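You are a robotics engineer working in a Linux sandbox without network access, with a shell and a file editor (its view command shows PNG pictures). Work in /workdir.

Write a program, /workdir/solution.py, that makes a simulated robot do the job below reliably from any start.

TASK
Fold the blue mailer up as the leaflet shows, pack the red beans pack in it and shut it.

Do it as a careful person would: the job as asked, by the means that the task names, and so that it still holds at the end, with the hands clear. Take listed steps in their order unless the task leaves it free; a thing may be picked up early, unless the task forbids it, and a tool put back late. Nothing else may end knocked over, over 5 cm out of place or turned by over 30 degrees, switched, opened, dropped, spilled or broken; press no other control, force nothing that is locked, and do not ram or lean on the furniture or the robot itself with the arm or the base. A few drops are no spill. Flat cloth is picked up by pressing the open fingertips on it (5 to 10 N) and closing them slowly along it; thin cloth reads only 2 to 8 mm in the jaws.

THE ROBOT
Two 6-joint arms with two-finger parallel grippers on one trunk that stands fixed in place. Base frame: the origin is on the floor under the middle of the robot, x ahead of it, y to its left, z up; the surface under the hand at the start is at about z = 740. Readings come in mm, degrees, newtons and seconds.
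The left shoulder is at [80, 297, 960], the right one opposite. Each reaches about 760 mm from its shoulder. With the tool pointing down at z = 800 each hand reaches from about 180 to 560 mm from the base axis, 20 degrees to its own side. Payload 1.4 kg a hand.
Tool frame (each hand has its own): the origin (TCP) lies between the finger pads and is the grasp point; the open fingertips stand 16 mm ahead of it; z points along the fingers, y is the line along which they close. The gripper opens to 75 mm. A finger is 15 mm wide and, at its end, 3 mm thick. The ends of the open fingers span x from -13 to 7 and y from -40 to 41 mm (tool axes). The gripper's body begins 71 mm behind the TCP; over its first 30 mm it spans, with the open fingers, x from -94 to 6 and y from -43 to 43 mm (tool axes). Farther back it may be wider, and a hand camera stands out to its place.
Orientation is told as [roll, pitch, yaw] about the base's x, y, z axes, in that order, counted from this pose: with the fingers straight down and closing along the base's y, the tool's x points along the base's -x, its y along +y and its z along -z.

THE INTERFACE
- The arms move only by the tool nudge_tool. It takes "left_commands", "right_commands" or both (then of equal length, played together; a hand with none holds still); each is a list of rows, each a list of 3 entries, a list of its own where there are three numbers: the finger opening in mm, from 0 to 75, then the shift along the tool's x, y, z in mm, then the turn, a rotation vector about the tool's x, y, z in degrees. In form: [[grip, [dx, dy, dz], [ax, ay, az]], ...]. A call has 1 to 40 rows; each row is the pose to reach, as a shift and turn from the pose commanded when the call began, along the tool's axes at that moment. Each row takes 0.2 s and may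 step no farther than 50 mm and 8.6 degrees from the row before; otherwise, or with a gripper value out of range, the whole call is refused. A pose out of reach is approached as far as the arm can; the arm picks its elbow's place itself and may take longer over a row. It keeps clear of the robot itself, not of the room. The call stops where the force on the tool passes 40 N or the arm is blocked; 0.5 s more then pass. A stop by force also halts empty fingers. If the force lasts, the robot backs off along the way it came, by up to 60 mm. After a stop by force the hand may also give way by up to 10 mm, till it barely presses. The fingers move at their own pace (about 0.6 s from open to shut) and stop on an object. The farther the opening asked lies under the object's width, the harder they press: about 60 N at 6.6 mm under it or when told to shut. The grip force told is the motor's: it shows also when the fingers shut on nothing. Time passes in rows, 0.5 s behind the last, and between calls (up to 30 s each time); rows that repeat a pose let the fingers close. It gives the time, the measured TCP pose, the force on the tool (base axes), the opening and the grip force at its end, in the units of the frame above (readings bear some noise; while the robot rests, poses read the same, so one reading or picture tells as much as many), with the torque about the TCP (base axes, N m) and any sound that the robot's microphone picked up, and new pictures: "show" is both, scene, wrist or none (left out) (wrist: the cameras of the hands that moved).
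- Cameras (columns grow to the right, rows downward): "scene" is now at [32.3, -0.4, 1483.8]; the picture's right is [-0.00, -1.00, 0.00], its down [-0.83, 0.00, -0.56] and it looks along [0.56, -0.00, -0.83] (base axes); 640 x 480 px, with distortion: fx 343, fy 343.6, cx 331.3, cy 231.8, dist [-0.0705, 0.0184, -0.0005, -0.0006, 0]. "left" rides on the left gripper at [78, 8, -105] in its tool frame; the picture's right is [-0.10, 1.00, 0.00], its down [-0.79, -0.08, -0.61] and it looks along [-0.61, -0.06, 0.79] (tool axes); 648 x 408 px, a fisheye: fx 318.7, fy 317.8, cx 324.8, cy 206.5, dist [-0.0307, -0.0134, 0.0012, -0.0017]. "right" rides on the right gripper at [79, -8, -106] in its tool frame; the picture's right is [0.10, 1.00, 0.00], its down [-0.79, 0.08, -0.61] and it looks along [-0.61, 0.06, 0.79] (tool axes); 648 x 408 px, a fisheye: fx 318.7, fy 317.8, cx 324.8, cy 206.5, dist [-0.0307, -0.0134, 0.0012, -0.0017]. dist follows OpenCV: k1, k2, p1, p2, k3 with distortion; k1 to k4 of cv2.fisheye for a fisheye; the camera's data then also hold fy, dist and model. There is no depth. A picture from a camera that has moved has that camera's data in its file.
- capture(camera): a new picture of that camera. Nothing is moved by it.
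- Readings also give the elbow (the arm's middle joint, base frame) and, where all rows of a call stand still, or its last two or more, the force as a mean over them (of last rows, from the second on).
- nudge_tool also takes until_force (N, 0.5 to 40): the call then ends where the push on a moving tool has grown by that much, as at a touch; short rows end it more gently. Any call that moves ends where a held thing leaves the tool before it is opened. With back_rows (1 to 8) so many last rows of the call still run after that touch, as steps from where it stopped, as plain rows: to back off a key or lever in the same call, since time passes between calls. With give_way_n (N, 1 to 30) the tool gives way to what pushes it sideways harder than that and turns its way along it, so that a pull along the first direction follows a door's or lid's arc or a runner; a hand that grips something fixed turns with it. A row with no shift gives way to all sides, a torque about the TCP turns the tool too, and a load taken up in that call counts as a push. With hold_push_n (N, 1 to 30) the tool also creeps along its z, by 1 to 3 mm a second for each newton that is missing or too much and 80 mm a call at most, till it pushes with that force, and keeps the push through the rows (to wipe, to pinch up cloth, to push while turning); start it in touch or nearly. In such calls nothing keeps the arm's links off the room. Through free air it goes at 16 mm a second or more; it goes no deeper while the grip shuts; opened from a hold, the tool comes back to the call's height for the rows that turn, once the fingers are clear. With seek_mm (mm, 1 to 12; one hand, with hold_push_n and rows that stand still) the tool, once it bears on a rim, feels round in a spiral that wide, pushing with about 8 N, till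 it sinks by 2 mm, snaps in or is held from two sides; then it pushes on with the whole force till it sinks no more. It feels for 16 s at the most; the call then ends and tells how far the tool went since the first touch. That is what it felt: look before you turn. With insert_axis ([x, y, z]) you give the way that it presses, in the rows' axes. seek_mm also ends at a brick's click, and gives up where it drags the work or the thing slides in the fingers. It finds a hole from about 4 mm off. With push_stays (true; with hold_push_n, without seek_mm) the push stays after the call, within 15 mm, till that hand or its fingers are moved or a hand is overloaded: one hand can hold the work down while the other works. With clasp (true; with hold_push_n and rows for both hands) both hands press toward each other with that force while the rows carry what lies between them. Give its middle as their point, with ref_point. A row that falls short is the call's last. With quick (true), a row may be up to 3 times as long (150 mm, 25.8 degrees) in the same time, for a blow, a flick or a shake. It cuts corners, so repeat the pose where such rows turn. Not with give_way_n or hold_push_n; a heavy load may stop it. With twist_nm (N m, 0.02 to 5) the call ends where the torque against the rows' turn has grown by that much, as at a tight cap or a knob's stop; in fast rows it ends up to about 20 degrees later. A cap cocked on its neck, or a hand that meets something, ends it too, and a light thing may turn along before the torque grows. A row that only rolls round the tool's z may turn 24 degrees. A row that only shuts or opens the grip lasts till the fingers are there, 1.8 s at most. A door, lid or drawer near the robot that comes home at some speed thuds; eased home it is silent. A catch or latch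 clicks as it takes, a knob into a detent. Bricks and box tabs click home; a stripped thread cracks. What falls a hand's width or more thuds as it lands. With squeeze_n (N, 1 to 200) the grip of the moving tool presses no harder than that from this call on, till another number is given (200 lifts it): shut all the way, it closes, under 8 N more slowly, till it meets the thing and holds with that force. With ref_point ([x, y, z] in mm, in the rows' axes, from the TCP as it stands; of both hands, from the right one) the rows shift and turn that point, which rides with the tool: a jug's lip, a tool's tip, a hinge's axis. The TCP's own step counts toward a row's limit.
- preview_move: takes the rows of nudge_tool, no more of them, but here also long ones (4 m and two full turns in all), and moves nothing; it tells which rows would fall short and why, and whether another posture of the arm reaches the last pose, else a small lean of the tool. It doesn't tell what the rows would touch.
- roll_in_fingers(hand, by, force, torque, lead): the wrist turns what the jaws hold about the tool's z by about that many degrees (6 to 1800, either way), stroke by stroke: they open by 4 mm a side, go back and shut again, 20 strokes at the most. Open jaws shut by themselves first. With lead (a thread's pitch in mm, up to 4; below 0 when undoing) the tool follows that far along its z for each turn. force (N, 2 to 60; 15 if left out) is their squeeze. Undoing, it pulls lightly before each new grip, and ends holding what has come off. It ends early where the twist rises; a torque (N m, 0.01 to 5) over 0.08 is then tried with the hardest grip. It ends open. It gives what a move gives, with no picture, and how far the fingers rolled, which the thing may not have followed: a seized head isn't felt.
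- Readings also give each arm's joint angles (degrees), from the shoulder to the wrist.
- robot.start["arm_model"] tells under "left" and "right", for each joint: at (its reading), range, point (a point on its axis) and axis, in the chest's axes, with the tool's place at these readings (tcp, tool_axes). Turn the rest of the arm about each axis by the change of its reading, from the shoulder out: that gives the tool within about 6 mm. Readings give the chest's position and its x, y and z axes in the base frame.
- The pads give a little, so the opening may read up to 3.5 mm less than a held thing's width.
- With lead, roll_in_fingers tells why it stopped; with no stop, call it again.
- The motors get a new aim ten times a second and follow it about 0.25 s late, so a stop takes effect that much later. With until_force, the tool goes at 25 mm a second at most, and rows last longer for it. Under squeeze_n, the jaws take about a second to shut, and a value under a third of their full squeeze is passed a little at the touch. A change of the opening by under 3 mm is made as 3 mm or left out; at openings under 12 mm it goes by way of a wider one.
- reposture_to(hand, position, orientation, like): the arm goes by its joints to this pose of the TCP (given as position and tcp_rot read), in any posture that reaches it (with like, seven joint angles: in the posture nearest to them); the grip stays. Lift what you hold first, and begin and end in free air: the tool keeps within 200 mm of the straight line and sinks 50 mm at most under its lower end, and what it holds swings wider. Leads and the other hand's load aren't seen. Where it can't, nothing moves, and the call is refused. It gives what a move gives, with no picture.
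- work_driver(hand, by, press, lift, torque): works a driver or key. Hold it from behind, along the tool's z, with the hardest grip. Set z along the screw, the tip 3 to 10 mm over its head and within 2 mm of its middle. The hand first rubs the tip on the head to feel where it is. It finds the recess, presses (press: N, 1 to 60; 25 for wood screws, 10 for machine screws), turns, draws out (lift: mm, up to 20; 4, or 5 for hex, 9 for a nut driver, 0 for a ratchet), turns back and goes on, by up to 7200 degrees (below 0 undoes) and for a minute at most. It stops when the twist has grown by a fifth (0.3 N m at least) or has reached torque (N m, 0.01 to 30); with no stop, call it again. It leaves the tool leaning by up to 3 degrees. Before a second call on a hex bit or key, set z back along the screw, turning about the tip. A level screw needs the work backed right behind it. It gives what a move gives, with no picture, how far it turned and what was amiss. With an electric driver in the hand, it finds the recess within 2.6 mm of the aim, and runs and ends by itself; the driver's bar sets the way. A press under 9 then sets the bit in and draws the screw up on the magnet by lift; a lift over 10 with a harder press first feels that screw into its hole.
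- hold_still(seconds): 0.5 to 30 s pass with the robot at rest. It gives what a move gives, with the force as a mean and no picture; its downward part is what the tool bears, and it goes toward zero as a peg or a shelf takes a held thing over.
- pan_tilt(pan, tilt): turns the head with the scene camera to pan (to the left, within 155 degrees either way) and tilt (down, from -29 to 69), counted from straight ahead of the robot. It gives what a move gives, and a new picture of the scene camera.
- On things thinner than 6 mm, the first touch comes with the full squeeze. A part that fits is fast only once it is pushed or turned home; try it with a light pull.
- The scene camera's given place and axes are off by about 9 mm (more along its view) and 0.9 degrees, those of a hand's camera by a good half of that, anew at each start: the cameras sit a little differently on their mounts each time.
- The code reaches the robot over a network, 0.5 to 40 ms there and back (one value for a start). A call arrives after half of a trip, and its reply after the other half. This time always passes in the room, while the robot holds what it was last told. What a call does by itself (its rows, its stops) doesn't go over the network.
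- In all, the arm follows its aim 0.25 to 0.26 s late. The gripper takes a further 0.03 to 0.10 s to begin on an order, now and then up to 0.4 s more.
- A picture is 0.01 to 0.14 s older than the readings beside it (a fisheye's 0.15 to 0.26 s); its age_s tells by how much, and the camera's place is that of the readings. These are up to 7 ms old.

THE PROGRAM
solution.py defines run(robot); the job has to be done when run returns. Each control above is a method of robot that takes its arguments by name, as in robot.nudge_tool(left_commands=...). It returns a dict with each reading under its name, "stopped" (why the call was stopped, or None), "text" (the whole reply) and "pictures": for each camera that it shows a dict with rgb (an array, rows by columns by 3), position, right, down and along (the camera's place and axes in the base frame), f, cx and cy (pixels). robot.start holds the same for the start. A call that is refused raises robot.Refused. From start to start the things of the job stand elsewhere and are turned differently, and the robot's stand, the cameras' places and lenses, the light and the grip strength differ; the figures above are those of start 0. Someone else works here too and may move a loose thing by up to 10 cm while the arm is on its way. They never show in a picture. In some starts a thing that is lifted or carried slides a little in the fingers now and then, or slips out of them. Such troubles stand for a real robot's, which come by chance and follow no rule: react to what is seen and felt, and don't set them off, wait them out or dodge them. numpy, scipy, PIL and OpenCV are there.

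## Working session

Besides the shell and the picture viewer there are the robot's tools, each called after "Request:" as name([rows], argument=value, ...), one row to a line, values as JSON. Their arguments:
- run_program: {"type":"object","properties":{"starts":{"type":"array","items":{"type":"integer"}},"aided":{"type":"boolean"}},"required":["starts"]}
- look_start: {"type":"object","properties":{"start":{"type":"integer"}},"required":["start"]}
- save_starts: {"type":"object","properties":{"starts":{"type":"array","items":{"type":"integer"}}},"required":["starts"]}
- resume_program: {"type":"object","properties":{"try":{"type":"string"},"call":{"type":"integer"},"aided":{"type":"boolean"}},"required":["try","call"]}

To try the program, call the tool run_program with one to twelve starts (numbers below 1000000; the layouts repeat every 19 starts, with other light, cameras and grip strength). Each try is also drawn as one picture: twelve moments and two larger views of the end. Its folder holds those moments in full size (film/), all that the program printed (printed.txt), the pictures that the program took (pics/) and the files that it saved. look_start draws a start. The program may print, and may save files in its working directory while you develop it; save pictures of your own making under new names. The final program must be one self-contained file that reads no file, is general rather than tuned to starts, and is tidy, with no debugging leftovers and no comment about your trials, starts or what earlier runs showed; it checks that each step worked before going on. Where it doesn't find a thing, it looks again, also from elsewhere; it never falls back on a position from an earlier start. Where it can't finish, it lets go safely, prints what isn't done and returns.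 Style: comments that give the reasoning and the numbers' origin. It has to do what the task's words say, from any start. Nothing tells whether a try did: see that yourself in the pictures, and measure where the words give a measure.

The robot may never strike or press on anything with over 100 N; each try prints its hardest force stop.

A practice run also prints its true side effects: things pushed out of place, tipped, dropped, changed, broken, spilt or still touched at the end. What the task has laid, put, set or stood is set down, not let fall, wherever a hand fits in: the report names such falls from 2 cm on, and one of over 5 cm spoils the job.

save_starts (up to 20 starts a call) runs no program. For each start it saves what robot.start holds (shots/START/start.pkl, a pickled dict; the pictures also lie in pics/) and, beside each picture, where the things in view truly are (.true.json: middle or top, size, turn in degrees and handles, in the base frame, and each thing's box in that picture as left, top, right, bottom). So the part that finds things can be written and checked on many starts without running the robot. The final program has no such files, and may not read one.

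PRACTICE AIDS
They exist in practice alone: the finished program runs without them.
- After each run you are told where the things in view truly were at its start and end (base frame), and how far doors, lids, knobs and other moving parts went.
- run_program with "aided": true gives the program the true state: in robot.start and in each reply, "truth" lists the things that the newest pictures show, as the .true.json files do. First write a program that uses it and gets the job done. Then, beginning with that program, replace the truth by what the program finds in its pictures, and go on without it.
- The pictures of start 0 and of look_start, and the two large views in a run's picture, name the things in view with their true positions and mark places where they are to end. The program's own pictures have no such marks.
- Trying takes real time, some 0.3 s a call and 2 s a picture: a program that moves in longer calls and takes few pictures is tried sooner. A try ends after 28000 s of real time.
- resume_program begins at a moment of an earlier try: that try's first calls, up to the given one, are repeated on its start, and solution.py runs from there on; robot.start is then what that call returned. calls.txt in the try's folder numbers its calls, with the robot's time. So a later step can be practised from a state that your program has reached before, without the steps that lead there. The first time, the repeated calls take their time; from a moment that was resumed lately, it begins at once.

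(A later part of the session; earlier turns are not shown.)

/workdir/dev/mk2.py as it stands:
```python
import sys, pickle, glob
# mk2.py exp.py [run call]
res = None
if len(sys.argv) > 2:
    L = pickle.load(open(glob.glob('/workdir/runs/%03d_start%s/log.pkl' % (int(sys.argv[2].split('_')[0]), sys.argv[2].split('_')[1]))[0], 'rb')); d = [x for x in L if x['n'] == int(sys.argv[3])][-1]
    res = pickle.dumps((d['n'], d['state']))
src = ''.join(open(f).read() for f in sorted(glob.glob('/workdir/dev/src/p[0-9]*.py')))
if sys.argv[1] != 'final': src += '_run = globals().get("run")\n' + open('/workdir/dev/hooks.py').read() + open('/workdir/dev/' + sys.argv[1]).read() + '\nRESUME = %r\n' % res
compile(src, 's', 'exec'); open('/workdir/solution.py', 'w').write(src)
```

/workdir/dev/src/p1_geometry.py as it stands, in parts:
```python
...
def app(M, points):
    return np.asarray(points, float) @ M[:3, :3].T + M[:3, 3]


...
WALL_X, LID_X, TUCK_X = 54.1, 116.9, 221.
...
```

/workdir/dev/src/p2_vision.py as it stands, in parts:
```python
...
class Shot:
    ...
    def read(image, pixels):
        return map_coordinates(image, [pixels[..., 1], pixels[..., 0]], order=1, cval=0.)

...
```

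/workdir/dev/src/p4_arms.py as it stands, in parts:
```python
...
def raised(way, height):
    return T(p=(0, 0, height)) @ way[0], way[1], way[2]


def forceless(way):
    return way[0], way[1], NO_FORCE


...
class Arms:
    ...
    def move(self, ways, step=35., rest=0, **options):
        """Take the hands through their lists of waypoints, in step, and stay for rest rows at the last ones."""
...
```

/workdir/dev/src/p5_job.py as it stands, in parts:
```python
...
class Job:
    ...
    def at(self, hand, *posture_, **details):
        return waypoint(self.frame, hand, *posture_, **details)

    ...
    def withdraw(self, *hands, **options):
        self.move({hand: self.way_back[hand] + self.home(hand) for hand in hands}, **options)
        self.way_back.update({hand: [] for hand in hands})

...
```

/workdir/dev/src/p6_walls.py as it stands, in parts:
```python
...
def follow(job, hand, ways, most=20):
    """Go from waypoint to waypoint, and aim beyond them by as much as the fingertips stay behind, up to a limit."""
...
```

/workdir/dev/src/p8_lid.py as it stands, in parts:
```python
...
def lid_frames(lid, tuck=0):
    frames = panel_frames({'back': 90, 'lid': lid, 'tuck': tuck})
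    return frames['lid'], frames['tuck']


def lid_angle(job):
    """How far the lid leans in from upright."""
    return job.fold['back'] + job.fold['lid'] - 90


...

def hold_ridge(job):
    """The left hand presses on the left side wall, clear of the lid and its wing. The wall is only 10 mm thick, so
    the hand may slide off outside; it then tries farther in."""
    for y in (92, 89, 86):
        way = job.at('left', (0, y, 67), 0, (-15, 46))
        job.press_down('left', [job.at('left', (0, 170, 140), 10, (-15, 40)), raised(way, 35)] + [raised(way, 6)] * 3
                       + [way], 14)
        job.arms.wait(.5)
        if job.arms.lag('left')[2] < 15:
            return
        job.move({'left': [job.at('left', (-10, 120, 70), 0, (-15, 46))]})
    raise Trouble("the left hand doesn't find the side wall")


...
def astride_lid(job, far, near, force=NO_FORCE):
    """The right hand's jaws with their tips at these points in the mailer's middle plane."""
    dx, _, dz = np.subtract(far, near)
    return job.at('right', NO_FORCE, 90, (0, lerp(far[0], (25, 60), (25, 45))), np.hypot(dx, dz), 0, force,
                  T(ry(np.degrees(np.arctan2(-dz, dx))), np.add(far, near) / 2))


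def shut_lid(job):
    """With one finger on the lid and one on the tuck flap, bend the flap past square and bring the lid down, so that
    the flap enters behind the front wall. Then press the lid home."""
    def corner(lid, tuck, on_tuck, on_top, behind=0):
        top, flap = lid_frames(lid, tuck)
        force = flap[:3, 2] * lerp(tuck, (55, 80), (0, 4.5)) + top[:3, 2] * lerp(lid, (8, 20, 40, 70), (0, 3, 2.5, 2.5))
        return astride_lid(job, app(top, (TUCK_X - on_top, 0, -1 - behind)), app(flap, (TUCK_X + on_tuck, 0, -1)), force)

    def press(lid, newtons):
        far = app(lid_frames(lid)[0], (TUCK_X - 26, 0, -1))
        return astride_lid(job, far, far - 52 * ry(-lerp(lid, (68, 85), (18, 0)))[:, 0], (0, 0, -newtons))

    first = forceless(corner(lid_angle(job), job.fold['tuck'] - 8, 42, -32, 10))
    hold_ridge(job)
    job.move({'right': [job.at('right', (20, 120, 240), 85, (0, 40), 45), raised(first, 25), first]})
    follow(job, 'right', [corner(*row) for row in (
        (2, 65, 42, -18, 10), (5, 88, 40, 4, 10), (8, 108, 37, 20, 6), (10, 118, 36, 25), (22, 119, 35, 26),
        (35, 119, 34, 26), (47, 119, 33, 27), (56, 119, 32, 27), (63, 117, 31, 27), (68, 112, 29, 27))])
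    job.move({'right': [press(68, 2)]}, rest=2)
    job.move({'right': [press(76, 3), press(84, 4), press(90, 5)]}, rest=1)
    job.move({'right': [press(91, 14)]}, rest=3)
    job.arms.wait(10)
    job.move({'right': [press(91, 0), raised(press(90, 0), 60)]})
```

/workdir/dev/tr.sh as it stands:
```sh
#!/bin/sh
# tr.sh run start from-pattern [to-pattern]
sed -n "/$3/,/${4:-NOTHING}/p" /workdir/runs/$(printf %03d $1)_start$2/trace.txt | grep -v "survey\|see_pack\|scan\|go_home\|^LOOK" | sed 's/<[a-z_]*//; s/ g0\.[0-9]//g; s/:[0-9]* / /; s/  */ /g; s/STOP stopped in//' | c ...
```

```bash
cd /workdir/dev && cat src/p6_walls.py src/p7_sides.py; cat hooks.py
```

```text
# --------------------------------------------------------------------------------------------- the front and back walls
# A crease first resists with about 2 N m a metre, breaks at 15 to 20 degrees and then springs back to about 0.6 of
# the angle that it was held at. So every fold that is to stand upright is first bent to about 150 degrees and held.

FRONT, BACK = -1, 1


def by_wall(side, angle, up, y, out):
    """A point by the front or back wall at an angle: up along it from its crease, and out from it."""
    c, s = cs(angle)
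    return np.array([side * (WALL_X + up * c + out * s), y, MID + up * s - out * c])


def wall_force(side, angle, newtons):
    c, s = cs(angle)
    return newtons * np.array([-side * s, 0, c])


def on_flap(x, crease, angle, reach, z=.5):
    """A point of a side flap that is turned by an angle about a crease at (y, z) = (crease, z)."""
    c, s = cs(angle)
    return np.array([x, crease + reach * c, z + reach * s])


def flap_force(angle, along, across):
    """A force on such a flap: along it toward the crease, and across it in the way that it turns."""
    c, s = cs(angle)
    return np.array([0, -along * c - across * s, across * c - along * s])


def slant(angle):
    """The direction that leans outward from upright by an angle."""
    return np.array([0, *cs(angle)[::-1]])


def pinch(job, hand, squeeze):
    """Shut the fingers on a panel, and make sure that it is between them."""
    width = job.arms.jaws(hand, 0, squeeze)
    if not 1 < width < CARD + 3:
        raise Trouble('the fingers missed the card')


def settle(job, hand, most):
    """Push harder or less till the fingertips are at their waypoint."""
    for _ in range(4):
        pose, opening, force = job.arms.way(hand)
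        lag = job.arms.lag(hand) @ unit(force)
        if abs(lag) < 1.5:
            return
        job.move({hand: [(pose, opening, unit(force) * np.clip(np.linalg.norm(force) + .4 * lag, .3, most))]}, rest=1)


def follow(job, hand, ways, most=20):
    """Go from waypoint to waypoint, and aim beyond them by as much as the fingertips stay behind, up to a limit."""
    beyond = np.zeros(3)
    for pose, opening, force in ways:
        for _ in range(3):
            job.move({hand: [(T(p=beyond) @ pose, opening, force)]}, step=20, rest=1)
            lag = job.arms.lag(hand) - beyond
            beyond += .7 * lag
            beyond /= max(np.linalg.norm(beyond) / most, 1)
            if np.linalg.norm(lag) < 4:
                break


def curl(job, hand):
    """Break the last crease of a flat side flap. One fingertip presses against the cut edge and takes it up by
    friction, while the other bears on the card by that crease; else the one 7 mm behind it may yield instead.
    The tips lean so that their lower corners lead, or they would ride over the edge."""
    def way(angle, tilt, force=NO_FORCE, out=0, z=.5):
        crease = T(p=(0, INNER_Y - 1, MID))
        return job.at(hand, (0, END_Y + out, z), 8, (7, tilt), 56, 1, force, crease @ T(rx(angle)) @ inv(crease))

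    holder = OTHER[hand]
    job.move({holder: job.hold(holder, (0, 85, 5), 0, (0, 30), newtons=25, above=70),
              hand: [way(0, 11, out=8, z=90), way(0, 11, out=8, z=30)]})
    job.move({hand: [way(0, 11, out=7, z=8), way(0, 11, (0, 0, -1), 6)]
              + [way(0, 11, force) for force in ((0, -1, -3), (0, -6, -5), (0, -8, -3))]}, step=8)
    job.move({hand: [way(a, 2, flap_force(a, 8, -3)) for a in (0, 4, 8, 14, 20, 27, 34, 40)]}, step=8, rest=4)
    job.move({hand: [way(32, 5, flap_force(32, 5, -1)), way(22, 10, out=3), way(15, 15, out=12), way(5, 15, out=14, z=70)]})


def tilted(angle):
    """The floor's pose when it is turned up about the back wall's crease."""
    return inv(panel_frames({'back': angle})['back'])


def tilt_floor(job):
    """No finger gets under the front wall as it lies. So stand the end of the left flap up as a handle, and turn the
    floor up by it while the back wall is held down; the crease then keeps the front edge off the table."""
    def pusher(angle):
        lean = lerp(angle, (50, 90), (15, 0))
        p = on_flap(0, 164 + angle / 64, angle, 64.5, MID) - lerp(angle, (25, 90), (15, 26)) * slant(lean)
        return job.at('left', p, 0, (lerp(angle, (25, 90), (4, -18)), lean), lerp(angle, (60, 90), (40, 24)), 1,
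                      flap_force(angle, lerp(angle, (25, 50, 90), (1.5, 2.5, 0)), lerp(angle, (25, 50), (0, 1.5))))

    def handle(angle, effort=1.):
        force = effort * min(angle / 15, 1) * tilted(angle)[:3, :3] @ (1, 0, 2)
        return job.at('left', (0, 164, 40), 0, (-18, 0), force=force, on=tilted(angle))

    job.move({'left': [job.at('left', (0, 240, z), 0, (4, 15), 40, 1) for z in (90, 30)],
              'right': job.hold('right', (72, 25, 5), 70, (10, 35), newtons=25, above=60)})
    job.move({'left': [job.at('left', (0, 233, 7), 0, (4, 15), 40, 1), *map(pusher, range(20, 91, 7)),
                       opened(handle(0), 24)]})
    pinch(job, 'left', 35)
    job.move({'left': [handle(a) for a in (5, 10, 15, 22, 29, 35)]}, rest=3)
    job.move({'left': [handle(25, .5), handle(17, 0)]})
    job.arms.jaws('left', 50)
    job.move({'left': [raised(job.arms.way('left'), 45)]})


def on_front(job, floor, angle, opening=0, down=0, up=34, y=33):
    """The left hand's fingers about the front wall, with the floor tilted by an angle."""
    panel = tilted(floor) @ panel_frames({'front': angle})['front']
    return job.at('left', NO_FORCE, 90, (0, 38), opening, force=(0, 0, -down),
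                  on=panel @ T(ry(-90), (-WALL_X - up, y, MID)))


def fold_front(job):
    """Get a finger under the lifted front edge, raise it till the wall can be pinched, and fold it over while the
    floor is laid down again."""
    def under_edge(angle, along=0, across=0, out=0):
        (c, s), lean, length = cs(angle), lerp(angle, (10, 22, 65), (-1, -9, -25)), WALL_X + 116.7
        p = (WALL_X - (length + out) * c, 33, .5 + length * s) - lerp(angle, (15, 65), (15, 28)) * ry(lean)[:, 2]
        return job.at('left', NO_FORCE, 90, (0, lerp(angle, (0, 55), (5, 38))), lerp(angle, (22, 51), (72, 40)), -1,
                      (along * c + across * s, 0, across * c - along * s), T(ry(lean), p))

    job.move({'left': [job.at('left', (-70, 150, 135), 45, (-5, 10), 72), raised(under_edge(10, out=10), 85),
                       under_edge(10, out=10)]})
    job.move({'left': [under_edge(a, lerp(a, (12, 22, 40, 65), (0, 3.5, 2, 0)), lerp(a, (15, 30), (0, 2)))
                       for a in (10, 16, 22, 30, 37, 44, 51, 58, 65)]})
    job.move({'left': [on_front(job, 65, 0)]}, squeeze_n=45)
    pinch(job, 'left', 45)
    job.move({'right': job.lift_off('right', 70) + job.home('right')})
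    # It is drawn back meanwhile, so that the lid rises clear of whatever stands behind it.
    job.move({'left': [(T(p=(-15, 0, 0)) @ pose, 0, force) for pose, _, force in
                       (on_front(job, floor, angle, 0, min(angle / 10, 3)) for floor, angle in
                        ((62, 3), (58, 10), (50, 22), (40, 35), (30, 50), (20, 65), (10, 80), (0, 90)))]})
    job.move({'left': [on_front(job, 0, angle, 0, 6) for angle in (100, 110, 120, 130)]})
    job.move({'left': [on_front(job, 0, angle, 0, 6) for angle in (115, 100, 87, 75)]})


def back_pusher(job, angle, effort=1.):
    """The right hand behind the lid. It slides toward the wall as that goes over, or the lid's crease would yield."""
    p = by_wall(BACK, angle, lerp(angle, (95, 125, 145), (190, 130, 84)), 55, lerp(angle, (40, 90, 130), (20, 10, 4)))
    return job.at('right', p, 0, (lerp(angle, (60, 120), (-25, 0)), lerp(angle, (80, 130), (62, 45))),
                  force=wall_force(BACK, angle, effort * lerp(angle, (22, 35, 100, 130, 150), (0, 1.2, 1.2, 2, 3.5))))


def front_pusher(job, angle, effort=1.):
    return job.at('right', by_wall(FRONT, angle, 50, 45, lerp(angle, (60, 90, 150), (9, 4, 2.5))), 90,
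                  (lerp(angle, (55, 90), (-6, -14)), 12),
                  force=wall_force(FRONT, angle, effort * lerp(angle, (65, 95, 135, 150), (0, 3, 3.5, 5.5))))


def under_lid(job):
    """The right hand goes under the lid, which stands off the table while the left one holds the floor down."""
    job.move({'right': [job.at('right', (212, 185, 110), 0, (-25, 50)), job.at('right', (232, 115, 40), 0, (-25, 62)),
                        job.at('right', (232, 55, 40), 0, (-25, 62)), back_pusher(job, 24)]})
    job.move({'left': [on_front(job, 0, 75)]})
    job.arms.jaws('left', 36)
    job.move({'left': [on_front(job, 0, 75, 36, up=90), job.at('left', (-30, 130, 100), 45, (0, 30), 10)]})


def hold_flap(job):
    job.move({'left': job.hold('left', (15, 152, 5), 0, (0, 30), newtons=25, above=70)})


def overbend_back(job):
    job.move({'right': [back_pusher(job, angle) for angle in (*range(25, 136, 10), 143, 150)]})
    settle(job, 'right', 8)
    job.arms.wait(11)  # the crease creeps for about so long
    job.move({'right': [back_pusher(job, angle, lerp(angle, (90, 150), (0, 1))) for angle in range(140, 69, -11)]
              + [job.at('right', (110, 170, 190), 0, (-20, 55)), job.at('right', (-20, 215, 170), 45, (-10, 25))]})


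def overbend_front(job):
    job.move({'right': [job.at('right', (-85, 110, 120), 90, (-6, 12)), raised(front_pusher(job, 55), 45),
                        front_pusher(job, 55)]})
    job.move({'right': [front_pusher(job, angle) for angle in (68, 80, 92, 104, 116, 128, 138, 148)]})
    settle(job, 'right', 10)
    job.arms.wait(11)
    job.move({'right': [front_pusher(job, angle, lerp(angle, (90, 150), (0, 1))) for angle in range(135, 69, -13)]
              + [raised(front_pusher(job, 70, 0), 45), job.at('right', (-70, 130, 130), 70, (-14, 12))]})


def shift(job, target):
    """Draw the mailer to a place by its front wall."""
    job.move({'left': [on_front(job, 0, 87, 36, up=100, y=20), on_front(job, 0, 87, 36, y=20)]})
    pinch(job, 'left', 35)
    job.frame = target
    way = on_front(job, 0, 87, down=1, y=20)
    follow(job, 'left', [way, way], 12)
    job.move({'left': [way]})
    job.arms.jaws('left', 36)
    job.move({'left': [on_front(job, 0, 87, 36, up=100, y=20)]})


# --------------------------------------------------------------------------------------------- the ears and the sides

def by_ear(side, angle, reach, out, z):
    """A point beside an ear of an upright wall, and the direction that folds it in."""
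    c, s = cs(angle)
    normal = np.array([side * c, s, 0])
    return np.array([side * WALL_X, EAR_Y, z]) + reach * np.array([-side * s, c, 0]) + out * normal, -normal


def path_at(table, angle):
    """The row of a table (first column: an angle) for an angle, interpolated."""
    return [lerp(angle, np.array(table)[:, 0], column) for column in np.array(table).T[1:]]


# How a fingertip takes an ear round. It climbs while the ear swings to the middle and comes down again beyond it,
# which keeps the wall upright; else the ear's lower edge would jam on the flap.
#             angle reach out   z  turn    lean   force
EAR_PATH = {
    BACK: [(-20, 36, 7, 18, -15, -2, 45, 0), (20, 36, 7, 20, -15, -12, 45, 2.6), (55, 38, 7, 26, -5, -27, 43, 1.4),
           (75, 42, 7, 30, 45, -33, 38, 1), (95, 38, 6, 32, 90, -24, 36, .9), (125, 34, 5, 24, 90, -21, 34, .8),
           (160, 34, 3, 14, 90, -23, 31, .8)],
    FRONT: [(-20, 41, 4, 14, 90, -18, 16, 0), (0, 41, 4, 14, 90, -18, 16, 0), (15, 42, 6, 16, 90, -18, 22, 2.2),
            (30, 42, 9, 23, 90, -15, 31, 1.5), (45, 41, 9, 29, 90, -12, 37, 1), (60, 39, 9, 34, 90, -8, 40, 1),
            (90, 35, 8, 38, 90, -3, 40, .8), (120, 33, 10, 28, 90, 0, 36, .8), (140, 32, 9, 21, 90, 3, 36, .8),
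            (162, 30, 7, 14, 90, 5, 36, .8)]}


def ear_pusher(job, hand, side, angle, effort=1., highest=99):
    reach, out, z, turn, *lean, newtons = path_at(EAR_PATH[side], angle)
    p, inward = by_ear(side, angle, reach, out, min(z, highest))
    return job.at(hand, p, turn, lean, force=effort * newtons * inward)


def hold_floor(job, hand, newtons):
    """Press on the floor between the walls. So turned, the hand clears them, the lid and the other hand's work."""
    way = job.at(hand, (-14, 55, 5), 90, (-9, 20))
    job.press_down(hand, [job.at(hand, (-10, 115, 120), 85, (-15, 32)), job.at(hand, (-8, 58, 60), 90, (-15, 32)),
                          raised(way, 6), way], newtons)


def fold_back_ear(job, hand):
    job.move({hand: [job.at(hand, (20, 190, 110), 10, (-5, 35)), job.at(hand, (78, 180, 70), -15, (-2, 45)),
                     job.at(hand, (78, 150, 35), -15, (-2, 45))]
              + [ear_pusher(job, hand, BACK, a) for a in (-20, -5, 10, 25, 40, 55, 65, 75, 85, 95, 110, 125, 140, 160)]})
    job.arms.wait(3)
    job.move({hand: [ear_pusher(job, hand, BACK, a, effort, 16) for a, effort in ((140, .6), (125, .3), (110, 0), (95, 0))]
              + [job.at(hand, (18, 130, 25), 90, (-18, 36)), job.at(hand, (-15, 150, 70), 90, (-10, 28))]})


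def fold_front_ear(job, hand):
    job.move({hand: [raised(ear_pusher(job, hand, FRONT, -20), 54)]
              + [ear_pusher(job, hand, FRONT, a) for a in (-20, 0, 8, 15, 22, 30, 45, 60, 75, 90, 105, 120, 140, 152, 162)]})
    job.arms.wait(4)
    job.move({hand: [ear_pusher(job, hand, FRONT, a, effort, 16) for a, effort in ((140, .6), (120, .3), (100, 0), (80, 0))]
              + [job.at(hand, (-20, 140, 90), 90, (-5, 30))]})


def right_back_wall(job, hand):
    """Folding an ear drags its wall open a little; a touch brings it back upright."""
    def way(angle, newtons):
        return job.at(hand, by_wall(BACK, angle, 115, 78, 7), 0, (6, 45), force=wall_force(BACK, angle, newtons))

    job.move({hand: [job.at(hand, (60, 215, 130), 0, (0, 40)), job.at(hand, (125, 170, 110), 0, (2, 45)),
                     way(62, 0), way(72, 0), way(82, .6), way(92, 1.2)]}, rest=2)
    job.move({hand: [way(85, .5), way(75, 0), way(62, 0), job.at(hand, (120, 175, 110), 0, (2, 45)),
                     job.at(hand, (20, 200, 120), 20, (0, 35))]})


def right_front_wall(job, hand):
    def way(angle, newtons):
        return job.at(hand, by_wall(FRONT, angle, 50, 80, 5), 90, (-8, 30), force=wall_force(FRONT, angle, newtons))

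    above = job.at(hand, (-75, 120, 100), 90, (-8, 28))
    job.move({hand: [above, way(62, 0), way(78, 0), way(85, 1), way(93, 2)]}, rest=2)
    job.move({hand: [way(85, .5), way(75, 0), way(62, 0), above, job.at(hand, (-40, 200, 110), 30, (-8, 25))]})


def roll_flap(job, hand, start):
    """Roll the curled end of a flap right over onto the rest, so that it keeps a hook of about 100 degrees.
    While the end rises the finger overhangs it and presses it toward its crease, or the flap's root would yield."""
    def way(angle, effort=1.):
        lean, z = lerp(angle, (15, 45, 75, 105, 135), (28, 14, 2, 2, 24)), MID + angle / 60
        if angle < 106:
            p = on_flap(-20, 170, angle, 61.5, z) - lerp(angle, (10, 20, 45, 105), (11, 15, 14, 21)) * slant(lean - 18)
        else:
            p = on_flap(-20, 167, angle, lerp(angle, (105, 150), (41, 44)), z) - flap_force(angle, 0, 3.5)
        force = flap_force(angle, lerp(angle, (10, 20, 45, 75, 105, 130), (0, 3, 3, 2, 1, 0)),
                           lerp(angle, (10, 25, 75, 120, 165, 178), (0, 2.5, 2.8, 2, 1.5, 6)))
        return job.at(hand, p, 0, (lerp(angle, (25, 90), (-5, -17)), lean), force=effort * force)

    beside = (T(p=job.own(hand, (0, 12, 0))) @ way(start - 2)[0], 0, NO_FORCE)
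    job.move({hand: [raised(beside, 60 if start > 30 else 20)]}, rest=2)
    job.move({hand: [beside] + [way(a) for a in (12, 20, 27, 36, 46, 56, 66, 76, 90, 105) if a >= start]})
    job.move({hand: [way(a) for a in (120, 135, 150, 165, 178)]}, rest=12)
    job.move({hand: [way(165, .8), way(145, .5), way(125, .2), way(110, 0), job.at(hand, (-15, 175, 55), 0, (-12, 15)),
                     job.at(hand, (-10, 195, 80), 0, (-5, 20)), job.at(hand, (-10, 210, 110), 0, (-5, 25))]})


def stand_flap(job, hand, length=70.5):
    """Stand the hooked flap up: lift its nose by friction, get a pad under it and push it upright."""
    def nose(angle, force, out=0, z=0):
        opening = max(lerp(angle, (2, 28), (40, 66)), lerp(z, (7, 45), (40, 68)))  # the hook stays between the fingers
        return job.at(hand, on_flap(-34, OUTER_Y, angle, length + out, z + .5), -8,
                      (lerp(angle, (5, 30), (-9, -17)), lerp(angle, (5, 35), (16, 26))), opening, 1, force)

    def lift(angle):
        return flap_force(angle, 6, lerp(angle, (0, 18, 35), (0, 3.3, 2)))

    def under(angle, out=0):
        lean = lerp(angle, (45, 88), (45, 25))
        if angle < 45:
            p = on_flap(-16, OUTER_Y, angle, length + out) - 12 * slant(lean)
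        else:
            p = on_flap(-16, OUTER_Y, angle, lerp(angle, (45, 88), (58, 53)), MID) - flap_force(angle, 0, MID)
        force = flap_force(angle, lerp(angle, (10, 20, 45), (0, .7, 0)), lerp(angle, (10, 20), (0, 1.3)))
        return job.at(hand, NO_FORCE, 0, (-19, 0), lerp(angle, (10, 25), (70, 73)), 1, force, T(rx(-lean), p))

    job.move({hand: [nose(0, NO_FORCE, 22, z) for z in (100, 80, 45)] + [nose(0, NO_FORCE, 12, 20)]})
    job.move({hand: [nose(0, NO_FORCE, 9, 7), nose(0, (0, 0, -1), 7, .9)]
              + [nose(0, force, 0, .9) for force in ((0, -1, -3), (0, -6, -4), (0, -6, -1))]
              + [nose(a, lift(a)) for a in (2, 5, 10, 15, 20, 27, 34)]}, step=9, rest=2)
    job.move({hand: [nose(25, lift(25) / 2), nose(16, NO_FORCE, 3), nose(12, NO_FORCE, 12), under(11, 12)]})
    job.move({hand: [under(a) for a in (11, 18, 26, 35, 45, 55, 66, 77, 88)]})


def astride_side(job, hand, inner, outer, force, x=20, lean=-41):
    """The jaws over a side wall, with the tips of the inner and the outer finger at these (y, z)."""
    (y, z), (dy, dz) = np.add(inner, outer) / 2, np.subtract(outer, inner)
    return job.at(hand, NO_FORCE, 0, (lean, 0), np.hypot(dy, dz), 0, force,
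                  T(rx(np.degrees(np.arctan2(dz, dy))), (x, y, z)))


def lock_flap(job, hand):
    """Close the jaws round the hooked flap, which takes its end down inside the ears, and press its ridge with the
    palm till both tabs click into the floor's slots. The hand leans far back, so that the palm reaches the ridge."""
    def way(z, opening, newtons, out=0):
        return job.at(hand, (20, EAR_Y + out, z), 0, (-41, 0), opening, 0, (.2 * newtons, 0, -newtons))

    job.move({hand: [astride_side(job, hand, (54, 80), (100, 55), (0, -1, 0), -16, -19),
                     astride_side(job, hand, (54, 82), (100, 54), (1, -1, 0), -4, -33),
                     astride_side(job, hand, (54, 82), (100, 54), (1, -1, 0))]}, rest=1)
    job.move({hand: [astride_side(job, hand, *row) for row in (
        ((56, 62), (100, 46), (0, -.5, -.5)), ((60, 50), (100, 39), (0, 0, -1)), ((66, 38), (100, 32), (0, 0, -1.5)),
        ((72, 27), (100, 25), (0, -.5, -1.5)))]}, step=7, rest=1)
    arms, holder = job.arms, OTHER[hand]
    # The closing jaws centre the wall between them, so the mailer has to be free to follow.
    job.move({hand: [way(22, 18, 1, -4)]}, rest=1)
    job.withdraw(holder)
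    arms.clicks, arms.arm[hand].contact = 0, PALM
    # The tabs meet the slots when the wall is as thick as its three layers and their play.
    for opening in (9.8, 9.2, 10.3):
        job.move({hand: [way(21, 18, 1)]}, rest=1)
        arms.jaws(hand, opening)
        for newtons in range(4, 33, 4):
            if arms.clicks < 2 and abs(arms.opening(hand) - opening) < 1:
                job.move({hand: [way(13, opening, newtons)]}, rest=2)
        if arms.clicks >= 2:
            job.move({hand: [way(12, opening, 1), way(17, opening, -1)]})  # else the opening fingers drag the ridge
            break
        job.move({hand: [way(21, opening, 1)]})
    arms.jaws(hand, 26)
    arms.arm[hand].contact = TIP
    job.move({hand: [way(30, 30, 0), job.at(hand, (5, 95, 80), 0, (-35, 0), 30),
                     job.at(hand, (-20, 160, 120), 10, (-25, 10), 30)]})


# ---- development only
import pickle, time, sys
np.set_printoptions(suppress=True, precision=1, linewidth=200)
LOG, SEEN, TRUTH, T0 = [], {}, {}, time.time()
def things(r): return {t['name'].replace('blue mailer ', ''): t for t in r.get('truth', [])}
SHORT = {'front wall': 'front', 'back wall': 'back', 'lid': 'lid', 'tuck flap': 'tuck'}
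for _h in HANDS: SHORT.update({_h + ' front ear': _h + ' front ear', _h + ' back ear': _h + ' back ear', _h + ' lid wing': _h + ' wing', _h + ' outer wall': _h + ' outer', _h + ' wall top': _h + ' top', _h + ' inner wall': _h + ' inner'})
def true_place(r):
    m = things(r).get('blue mailer'); return None if m is None else np.array([*m['centre'][:2], m['yaw'] + 90.])
def true_fold(r): return {SHORT[k]: v['now'] for k, v in things(r).items() if k in SHORT and 'now' in v}
def changes(r):
    m = things(r).get('blue mailer'); out = ''
    if m and SEEN.get('M') != (m['centre'], m['yaw'], m['tilt']): SEEN['M'] = (m['centre'], m['yaw'], m['tilt']); out = 'M(%d %d %d)%d t%d ' % (*m['centre'], m['yaw'] + 90, m['tilt'])
    m = things(r).get('red beans pack')
    if m and SEEN.get('P') != (m['centre'], m['yaw'], m['tilt']): SEEN['P'] = (m['centre'], m['yaw'], m['tilt']); out += 'P(%d %d %d)%d t%d ' % (*m['centre'], m['yaw'], m['tilt'])
    for k, v in sorted(true_fold(r).items()):
        TRUTH[k] = v
        if abs(v - SEEN.get(k, 0)) > 1.4: SEEN[k] = v; out += '%s=%d ' % (''.join(w[0] for w in k.split()) if ' ' in k else k, round(v))
    return out
OUT = open('trace.txt', 'w')
def say(*a): print(*a, file=OUT, flush=True)
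_call = Arms.call
def _logged(self, name, **kw):
    r = _call(self, name, **kw); f = sys._getframe(1); tags = []
    while f and f.f_code.co_name not in ('run', 'work'):
        if f.f_code.co_name not in ('play', 'move', 'wait', 'capture', 'wrapped'): tags.append('%s:%d' % (f.f_code.co_name, f.f_lineno) if not tags else f.f_code.co_name)
        f = f.f_back
    n = len(LOG) + 1 + FIRST; job = JOB[0]; R = job.frame[:3, :3].T; v = lambda x: '(%s)' % ' '.join('%.0f' % a for a in x)
    hands = ' '.join('%s%s e%s F%s g%.1f' % (h[0], v((inv(job.frame) @ self.tips(h))[:3, 3] * (1, SIDE[h], 1)), v(-R @ self.lag(h) * (1, SIDE[h], 1)), v(R @ r[h + '_ft_force'] * (1, SIDE[h], 1)), r[h + '_opening']) for h in HANDS if h + '_commands' in kw)
    extra = ' '.join(l[:90] for l in r['text'].split('\n') if 'short by' in l or 'heard' in l) + (' STOP ' + r['stopped'][:90] if r['stopped'] else '')
    say(n, '%.0f' % r['clock'], '<'.join(tags[:2]), name[:4] if name != 'nudge_tool' else '', hands, '|', changes(r), extra)
    d = {k: x for k, x in r.items() if k not in ('text', 'arm_model', 'pictures')}
    d.update(n=n, tag='<'.join(tags), moved=[h for h in HANDS if h + '_commands' in kw], pictures={c: {**p, 'rgb': cv2.imencode('.png', p['rgb'])[1]} for c, p in r['pictures'].items()}, state=state(job)); LOG.append(d)
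    return r
Arms.call = _logged
def state(job):
    c = job.calibration; cp = lambda d: {k: np.array(x) for k, x in d.items()}
    return pickle.loads(pickle.dumps(dict(job={k: x for k, x in vars(job).items() if k not in ('calibration', 'arms', 'move')}, joints=cp(c.joints), shoulders=cp(c.shoulders), mounts=cp(c.mounts), places=[p.copy() for p in c.places], arm={h: {k: x for k, x in vars(a).items() if k != 'calibration'} for h, a in job.arms.arm.items()})))
JOB, FIRST = [], 0
_init = Job.__init__
def _made(self, robot):
    global FIRST
    _init(self, robot); JOB[:] = [self]
    if RESUME:
        FIRST, s = pickle.loads(RESUME); vars(self).update(s['job']); c = self.calibration; c.joints.update(s['joints']); c.shoulders.update(s['shoulders']); c.mounts.update(s['mounts']); c.places = s['places']
        for h in HANDS: a = self.arms.arm[h]; vars(a).update(s['arm'][h]); a.command = fk(h, a.bent(a.way) + FRICTION * a.direction)
Job.__init__ = _made
def run(robot):
    try: work(robot)
    except Trouble as e: print('TROUBLE', e); say('TROUBLE', e); JOB[0].arms.capture('scene')
    finally: pickle.dump(LOG, open('log.pkl', 'wb')); print('real %.0f' % (time.time() - T0))
```

```bash
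cd /workdir/dev && python3 - <<'EOF'
s = open('src/p8_lid.py').read()
s = s.replace("def hold_ridge(job):", "def hold_ridge(job, x=0):")
s = s.replace("way = job.at('left', (0, y, 67), 0, (-15, 46))", "way = job.at('left', (x, y, 67), 0, (-15, 46))")
s = s.replace("job.at('left', (0, 170, 140), 10, (-15, 40)), raised(way, 35)]", "job.at('left', (x, 170, 140), 10, (-15, 40)), raised(way, 35)]")
s = s.replace("job.at('left', (-10, 120, 70), 0, (-15, 46))", "job.at('left', (x - 10, 120, 70), 0, (-15, 46))")
old = s[s.index("    def corner(lid"):s.index("    def press(lid")]
new = '''    def corner(lid, tuck, on_tuck, on_top, behind, toward, down):
        top, flap = lid_frames(lid, tuck)
        return astride_lid(job, app(top, (TUCK_X - on_top, 0, -1 - behind)), app(flap, (TUCK_X + on_tuck, 0, -1)),
                           (-toward, 0, -down))

'''
s = s.replace(old, new)
old = s[s.index("    first = forceless(corner"):s.index("    job.move({'right': [press(68, 2)]}")]
new = '''    first = corner(lid_angle(job), job.fold['tuck'] - 8, 42, -32, 10, 0, 0)
    hold_ridge(job, -30)
    job.move({'right': [job.at('right', (20, 120, 240), 85, (0, 40), 45), raised(first, 25), first]})
    follow(job, 'right', [corner(*row) for row in (
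        (2, 65, 42, -18, 10, -1, 2), (5, 88, 40, 4, 10, 0, 4), (8, 108, 37, 20, 6, 1, 4), (10, 116, 36, 25, 0, 3, 4),
        (22, 117, 35, 26, 0, 3.5, 3.5), (35, 117, 34, 26, 0, 2.5, 4))])
    job.withdraw('left')  # the wing is about to come down on it
    follow(job, 'right', [corner(*row) for row in (
        (47, 118, 33, 27, 0, 1, 4), (56, 118, 32, 27, 0, 0, 4), (63, 117, 31, 27, 0, 0, 4), (68, 112, 29, 27, 0, 0, 4))])
'''
s = s.replace(old, new)
open('src/p8_lid.py', 'w').write(s)
EOF
cat chk.py | head -60; python3 chk.py shut 2>&1 | tail -30
```

```text
exec(open('/workdir/dev/dry3.py').read())
W = [dict(front=80, back=78, lid=-3), dict(front=89, back=89, lid=5)]; W2 = [dict(front=85, back=84, lid=-3), dict(front=89, back=89, lid=5)]
LE = one('left', front_ear=88, back_ear=88); RE = one('right', front_ear=88, back_ear=88); LL = one('left', outer=90, top=80, inner=99); RL = one('right', outer=90, top=80, inner=99)
HOME = '; job.withdraw(*HANDS)'
B = (379, 55, 0); FL = one('left', inner=40); w = lambda W, *d: [{**f, **{k: v for x in d for k, v in x.items()}} for f in W]
FING = 'tip fing base'
C = {
 'earsL': (B, 'hold_floor(job,"right", 18); fold_back_ear(job,"left"); fold_front_ear(job,"left")', w(W, FL), [(FING, 'left front ear,left back ear,floor')]),
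 'earsR': (B, 'hold_floor(job,"left", 18); fold_back_ear(job,"right"); fold_front_ear(job,"right")', w(W, FL, LE), [(FING, 'right front ear,right back ear,floor')]),
 'rollL': (B, 'hold_floor(job,"right", 18); roll_flap(job,"left",36); right_back_wall(job,"left"); right_front_wall(job,"left")', w(W, LE, RE), [('tip', 'left,floor')]),
 'standL': (B, 'hold_floor(job,"right", 25); stand_flap(job,"left")', w(W2, LE, RE, one('left', inner=87, top=11)), [('tip', 'floor')]),
 'lockL': (B, 'hold_floor(job,"right", 25); stand_flap(job,"left"); rec.clear(); lock_flap(job,"left")', w(W2, LE, RE, LL), [(FING + ' plate', 'left inner,left top,left outer,floor')]),
 'rollR': (B, 'hold_floor(job,"left", 18); roll_flap(job,"right",12)', w(W2, LE, RE, LL), [('tip', 'right,floor')]),
 'standR': (B, 'hold_floor(job,"left", 25); stand_flap(job,"right")', w(W2, LE, RE, LL, one('right', inner=87, top=11)), [('tip', 'floor')]),
 'lockR': (B, 'hold_floor(job,"left", 25); stand_flap(job,"right"); rec.clear(); lock_flap(job,"right")', w(W2, LE, RE, LL, RL), [(FING + ' plate', 'right inner,right top,right outer,floor')]),
 'open': (B, 'open_lid(job)', [], []),
 'shut': (B, 'job.fold.update(tuck=52); shut_lid(job)', [], []),
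 'wingR': (B, 'fold_wing(job,"right")', w(W2, LE, RE, LL, RL), [(FING, 'right wing,lid,tuck')]),
 'wingL': (B, 'fold_wing(job,"left")', w(W2, LE, RE, LL, RL, one('right', wing=92)), [(FING, 'left wing,lid,tuck')]),
 'tuck': (B, 'fold_tuck(job)', w(W2, LE, RE, LL, RL, both(wing=92)), [(FING, 'tuck')]),
}
ns['rec'] = rec
for k in sys.argv[1:] or C:
    print('--', k); pl, code, folds, ig = C[k]; report(dry(pl, code + HOME, dict(back=88, lid=-12 if k == 'wingL' else -4, tuck=0)), folds, ig + [('tip fing base plate', 'wing,lid,tuck')], 4)
-- shut
```

```bash
cd /workdir/dev && python3 mk2.py x2.py 75_2 233 && ls ../runs | tail -3
```

```text
074_start2
075_start2
076_start2
```

Request:
resume_program(try="075_start2", call=233, aided=true)

```text
start 2: the program crashed; ended at 689 s after 38 calls; force stops 0; side effects: none; picture: runs/077_start2/film.png
truly, at the start (base frame, mm): blue mailer middle [304.0, 165.0, 741.0], turned -78.0 degrees; red beans pack middle [460.0, -93.0, 758.0], turned -95.0 degrees; blue mailer inside top [308.0, 166.0, 743.0], turned -78.0 degrees; blue mailer left back ear middle [360.0, 299.0, 741.0], turned to 0.0 degrees (shut 90.0, open 0.0); blue mailer left outer wall middle [276.0, 292.0, 741.0], turned to -0.0 degrees (shut 90.0, open 0.0); blue mailer left wall top middle [268.0, 326.0, 741.0], turned to 0.0 degrees (shut 90.0, open 0.0); blue mailer left lid wing middle [446.0, 309.0, 741.0], turned to 0.0 degrees (shut 90.0, open 0.0); blue mailer left inner wall middle [261.0, 359.0, 741.0], turned to 0.0 degrees (shut 90.0, open 0.0); toothpick cup middle [352.0, -421.0, 774.0], turned -90.0 degrees; carrying knob middle [332.0, -341.0, 755.0], turned -90.0 degrees; blue mailer back wall middle [388.0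, 183.0, 741.0], turned to -0.0 degrees (shut 90.0, open 0.0); cayenne shaker middle [422.0, -351.0, 774.0], turned -90.0 degrees; blue mailer lid middle [469.0, 201.0, 741.0], turned to -0.0 degrees (shut 90.0, open 0.0); blue mailer left front ear middle [196.0, 263.0, 741.0], turned to -0.0 degrees (shut 90.0, open 0.0); salt shaker middle [482.0, -421.0, 774.0], turned -90.0 degrees; blue mailer front wall middle [221.0, 146.0, 741.0], turned to 0.0 degrees (shut 90.0, open 0.0)
truly, at the end (base frame, mm): blue mailer right wall top middle [361.0, -55.0, 805.0], turned to 78.9 degrees (shut 90.0, open 0.0); blue mailer left wall top middle [368.0, 135.0, 805.0], turned to 79.9 degrees (shut 90.0, open 0.0); blue mailer right outer wall middle [361.0, -58.0, 773.0], turned to 89.7 degrees (shut 90.0, open 0.0); blue mailer right inner wall middle [361.0, -51.0, 775.0], turned to 100.3 degrees (shut 90.0, open 0.0); blue mailer right lid wing middle [363.0, -46.0, 779.0], turned to 92.9 degrees (shut 90.0, open 0.0); blue mailer left outer wall middle [368.0, 139.0, 773.0], turned to 89.6 degrees (shut 90.0, open 0.0); blue mailer left lid wing middle [369.0, 127.0, 779.0], turned to 90.4 degrees (shut 90.0, open 0.0); blue mailer left inner wall middle [367.0, 132.0, 775.0], turned to 99.4 degrees (shut 90.0, open 0.0); blue mailer lid middle [365.0, 40.0, 802.0], turned to 91.5 degrees (shut 90.0, open 0.0); blue mailer front wall middle [310.0, 42.0, 773.0], turned to 89.3 degrees (shut 90.0, open 0.0); blue mailer tuck flap middle [313.0, 42.0, 772.0], turned to 88.1 degrees (shut 90.0, open 0.0); carrying knob middle [332.0, -341.0, 755.0], turned -90.0 degrees; blue mailer back wall middle [418.0, 38.0, 773.0], turned to 91.0 degrees (shut 90.0, open 0.0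); cayenne shaker middle [422.0, -351.0, 774.0], turned -90.0 degrees; toothpick cup middle [352.0, -421.0, 774.0], turned -90.0 degrees; salt shaker middle [482.0, -421.0, 774.0], turned -90.0 degrees
truly, parts that move: blue mailer left back ear turns from 90 (shut) to 0 (open) degrees: 0 at the start, 0 to 0 on the way, 0 at the end; blue mailer left outer wall turns from 90 (shut) to 0 (open) degrees: -0 at the start, -0 to 90.4 on the way, 89.6 at the end; blue mailer left wall top turns from 90 (shut) to 0 (open) degrees: 0 at the start, 0 to 81.1 on the way, 79.9 at the end; blue mailer left lid wing turns from 90 (shut) to 0 (open) degrees: 0 at the start, 0 to 90.5 on the way, 90.4 at the end; blue mailer left inner wall turns from 90 (shut) to 0 (open) degrees: 0 at the start, 0 to 99.4 on the way, 99.4 at the end; blue mailer back wall turns from 90 (shut) to 0 (open) degrees: -0 at the start, -0 to 91.2 on the way, 91 at the end; blue mailer lid turns from 90 (shut) to 0 (open) degrees: -0 at the start, -0.2 to 91.5 on the way, 91.5 at the end; blue mailer left front ear turns from 90 (shut) to 0 (open) degrees: -0 at the start, -0 to 90 on the way, 89.5 at the end
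real 114
Traceback (most recent call last):
  File "solution.py", line 1525, in run
    try: work(robot)
         ~~~~^^^^^^^
  File "solution.py", line 1566, in work
    job.stage = i; say('==', STEPS[i][0].__name__, *STEPS[i][1:]); STEPS[i][0](job, *STEPS[i][1:]); check(job, STEPS[i][0].__name__, *STEPS[i][1:])
                                                                   ~~~~~~~~~~~^^^^^^^^^^^^^^^^^^^^
  File "solution.py", line 1553, in shut
    def shut(job): shut_lid(job); look(job)
                                  ~~~~^^^^^
  File "solution.py", line 1534, in look
    job.frame = job.D @ lying(*true_place(job.arms.reading)); job.fold.update(TRUTH); say('LOOK', place_of(job.frame)); job.arms.resync() if home else None
                        ~~~~~^^^^^^^^^^^^^^^^^^^^^^^^^^^^^^^
TypeError: <run_path>.lying() argument after * must be an iterable, not NoneType
```

```bash
cd /workdir/dev && W=200 ./tr.sh 77 2 "== shut"
```

```text
== shut
235 634 press_down l(-31 91 66) e(-1 -1 -1) F(1 -0 17) | back=89 
236 635 hold_ridge hold | 
237 638 shut_lid r(47 1 201) e(-1 1 0) F(1 0 1) g41.0 | 
238 639 follow r(44 4 182) e(6 4 -5) F(4 -2 1) g49.0 | lid=8 tuck=61 
239 640 follow r(39 2 185) e(6 5 -5) F(4 -2 2) g49.0 | 
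240 641 follow r(24 2 164) e(-2 6 -7) F(2 -1 5) g52.0 | back=91 lid=14 tuck=81 
241 642 follow r(26 3 163) e(-5 8 -10) F(-5 3 2) g52.0 | 
242 642 follow r(27 3 163) e(-8 10 -12) F(-4 2 2) g52.0 | 
243 643 follow r(22 1 156) e(-13 10 -6) F(-3 4 3) g46.1 | tuck=92 
244 644 follow r(23 2 152) e(-16 12 -7) F(-5 4 4) g46.2 | tuck=99 
245 645 follow r(23 1 151) e(-19 12 -7) F(-5 4 4) g46.2 | 
246 646 follow r(12 -1 145) e(-28 10 -5) F(-4 3 3) g37.5 | lid=17 tuck=103 
247 647 follow r(13 1 144) e(-29 8 -5) F(-4 3 5) g37.6 | 
248 648 follow r(14 1 144) e(-29 7 -4) F(1 -1 6) g37.6 | 
249 649 follow r(-1 -1 135) e(-29 4 -5) F(3 -4 5) g35.2 | lid=28 tuck=110 
250 650 follow r(-0 -1 135) e(-29 2 -5) F(4 -4 6) g35.3 | 
251 651 follow r(1 0 134) e(-27 2 -6) F(1 -2 4) g35.3 | 
252 652 follow r(-13 1 122) e(-26 2 -7) F(0 -2 5) g35.3 | lid=40 
253 653 follow r(-13 1 122) e(-26 2 -8) F(1 -2 5) g35.3 | 
254 654 follow r(-13 1 122) e(-26 2 -9) F(2 -3 4) g35.3 | 
255 659 withdraw l(-25 191 156) e(-0 1 1) F(2 1 1) g75.0 | 
256 660 follow r(-28 -0 104) e(-11 -0 -7) F(3 -4 3) g35.6 | lid=55 
257 661 follow r(-25 1 107) e(-16 1 -9) F(-4 2 2) g35.3 | lid=53 
258 662 follow r(-22 2 107) e(-18 2 -12) F(-3 2 2) g35.1 | M(356 43 741)-3 t0 P(350 45 761)-92 t0 tuck=109 
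259 663 follow r(-20 4 97) e(-14 5 -14) F(1 -2 2) g35.1 | M(364 40 741)-2 t0 P(357 42 761)-91 t0 lid=61 tuck=107 
260 664 follow r(-21 3 99) e(-13 7 -14) F(-1 0 -0) g34.9 | M(365 40 741)-2 t0  row 2 (right hand): the held thing left the tool; the commanded pose is now the
261 665 follow l(-25 190 156) e(-0 0 1) F(1 0 -0) g75.0 r(-21 3 99) e(-13 7 -13) F(-0 2 -1) g34.8 | P(358 42 761)-91 t0 
262 666 follow r(-24 4 91) e(-10 10 -13) F(0 1 4) g35.0 | P(358 43 761)-91 t0 lid=65 tuck=105 
263 667 follow r(-25 3 90) e(-9 12 -14) F(-2 4 2) g35.0 | 
264 668 follow r(-27 2 87) e(-5 13 -11) F(-1 3 4) g34.9 | lid=68 
265 669 follow r(-29 2 83) e(-5 15 -14) F(-1 4 3) g34.9 | lid=71 tuck=103 
266 670 shut_lid r(-40 2 83) e(2 2 -4) F(-1 3 0) g52.2 | M(364 40 741)-2 t0 P(357 43 761)-91 t0 lid=73 
267 672 shut_lid r(-46 3 64) e(4 3 -3) F(-3 3 4) g52.2 | P(357 42 761)-91 t0 lid=91 tuck=88 
268 674 shut_lid r(-47 4 62) e(4 4 -3) F(-2 1 15) g52.2 | 
269 684 shut_lid hold | P(357 43 761)-91 t0 
270 686 shut_lid r(-47 1 128) e(3 1 1) F(-0 1 -3) g52.2 | 
```

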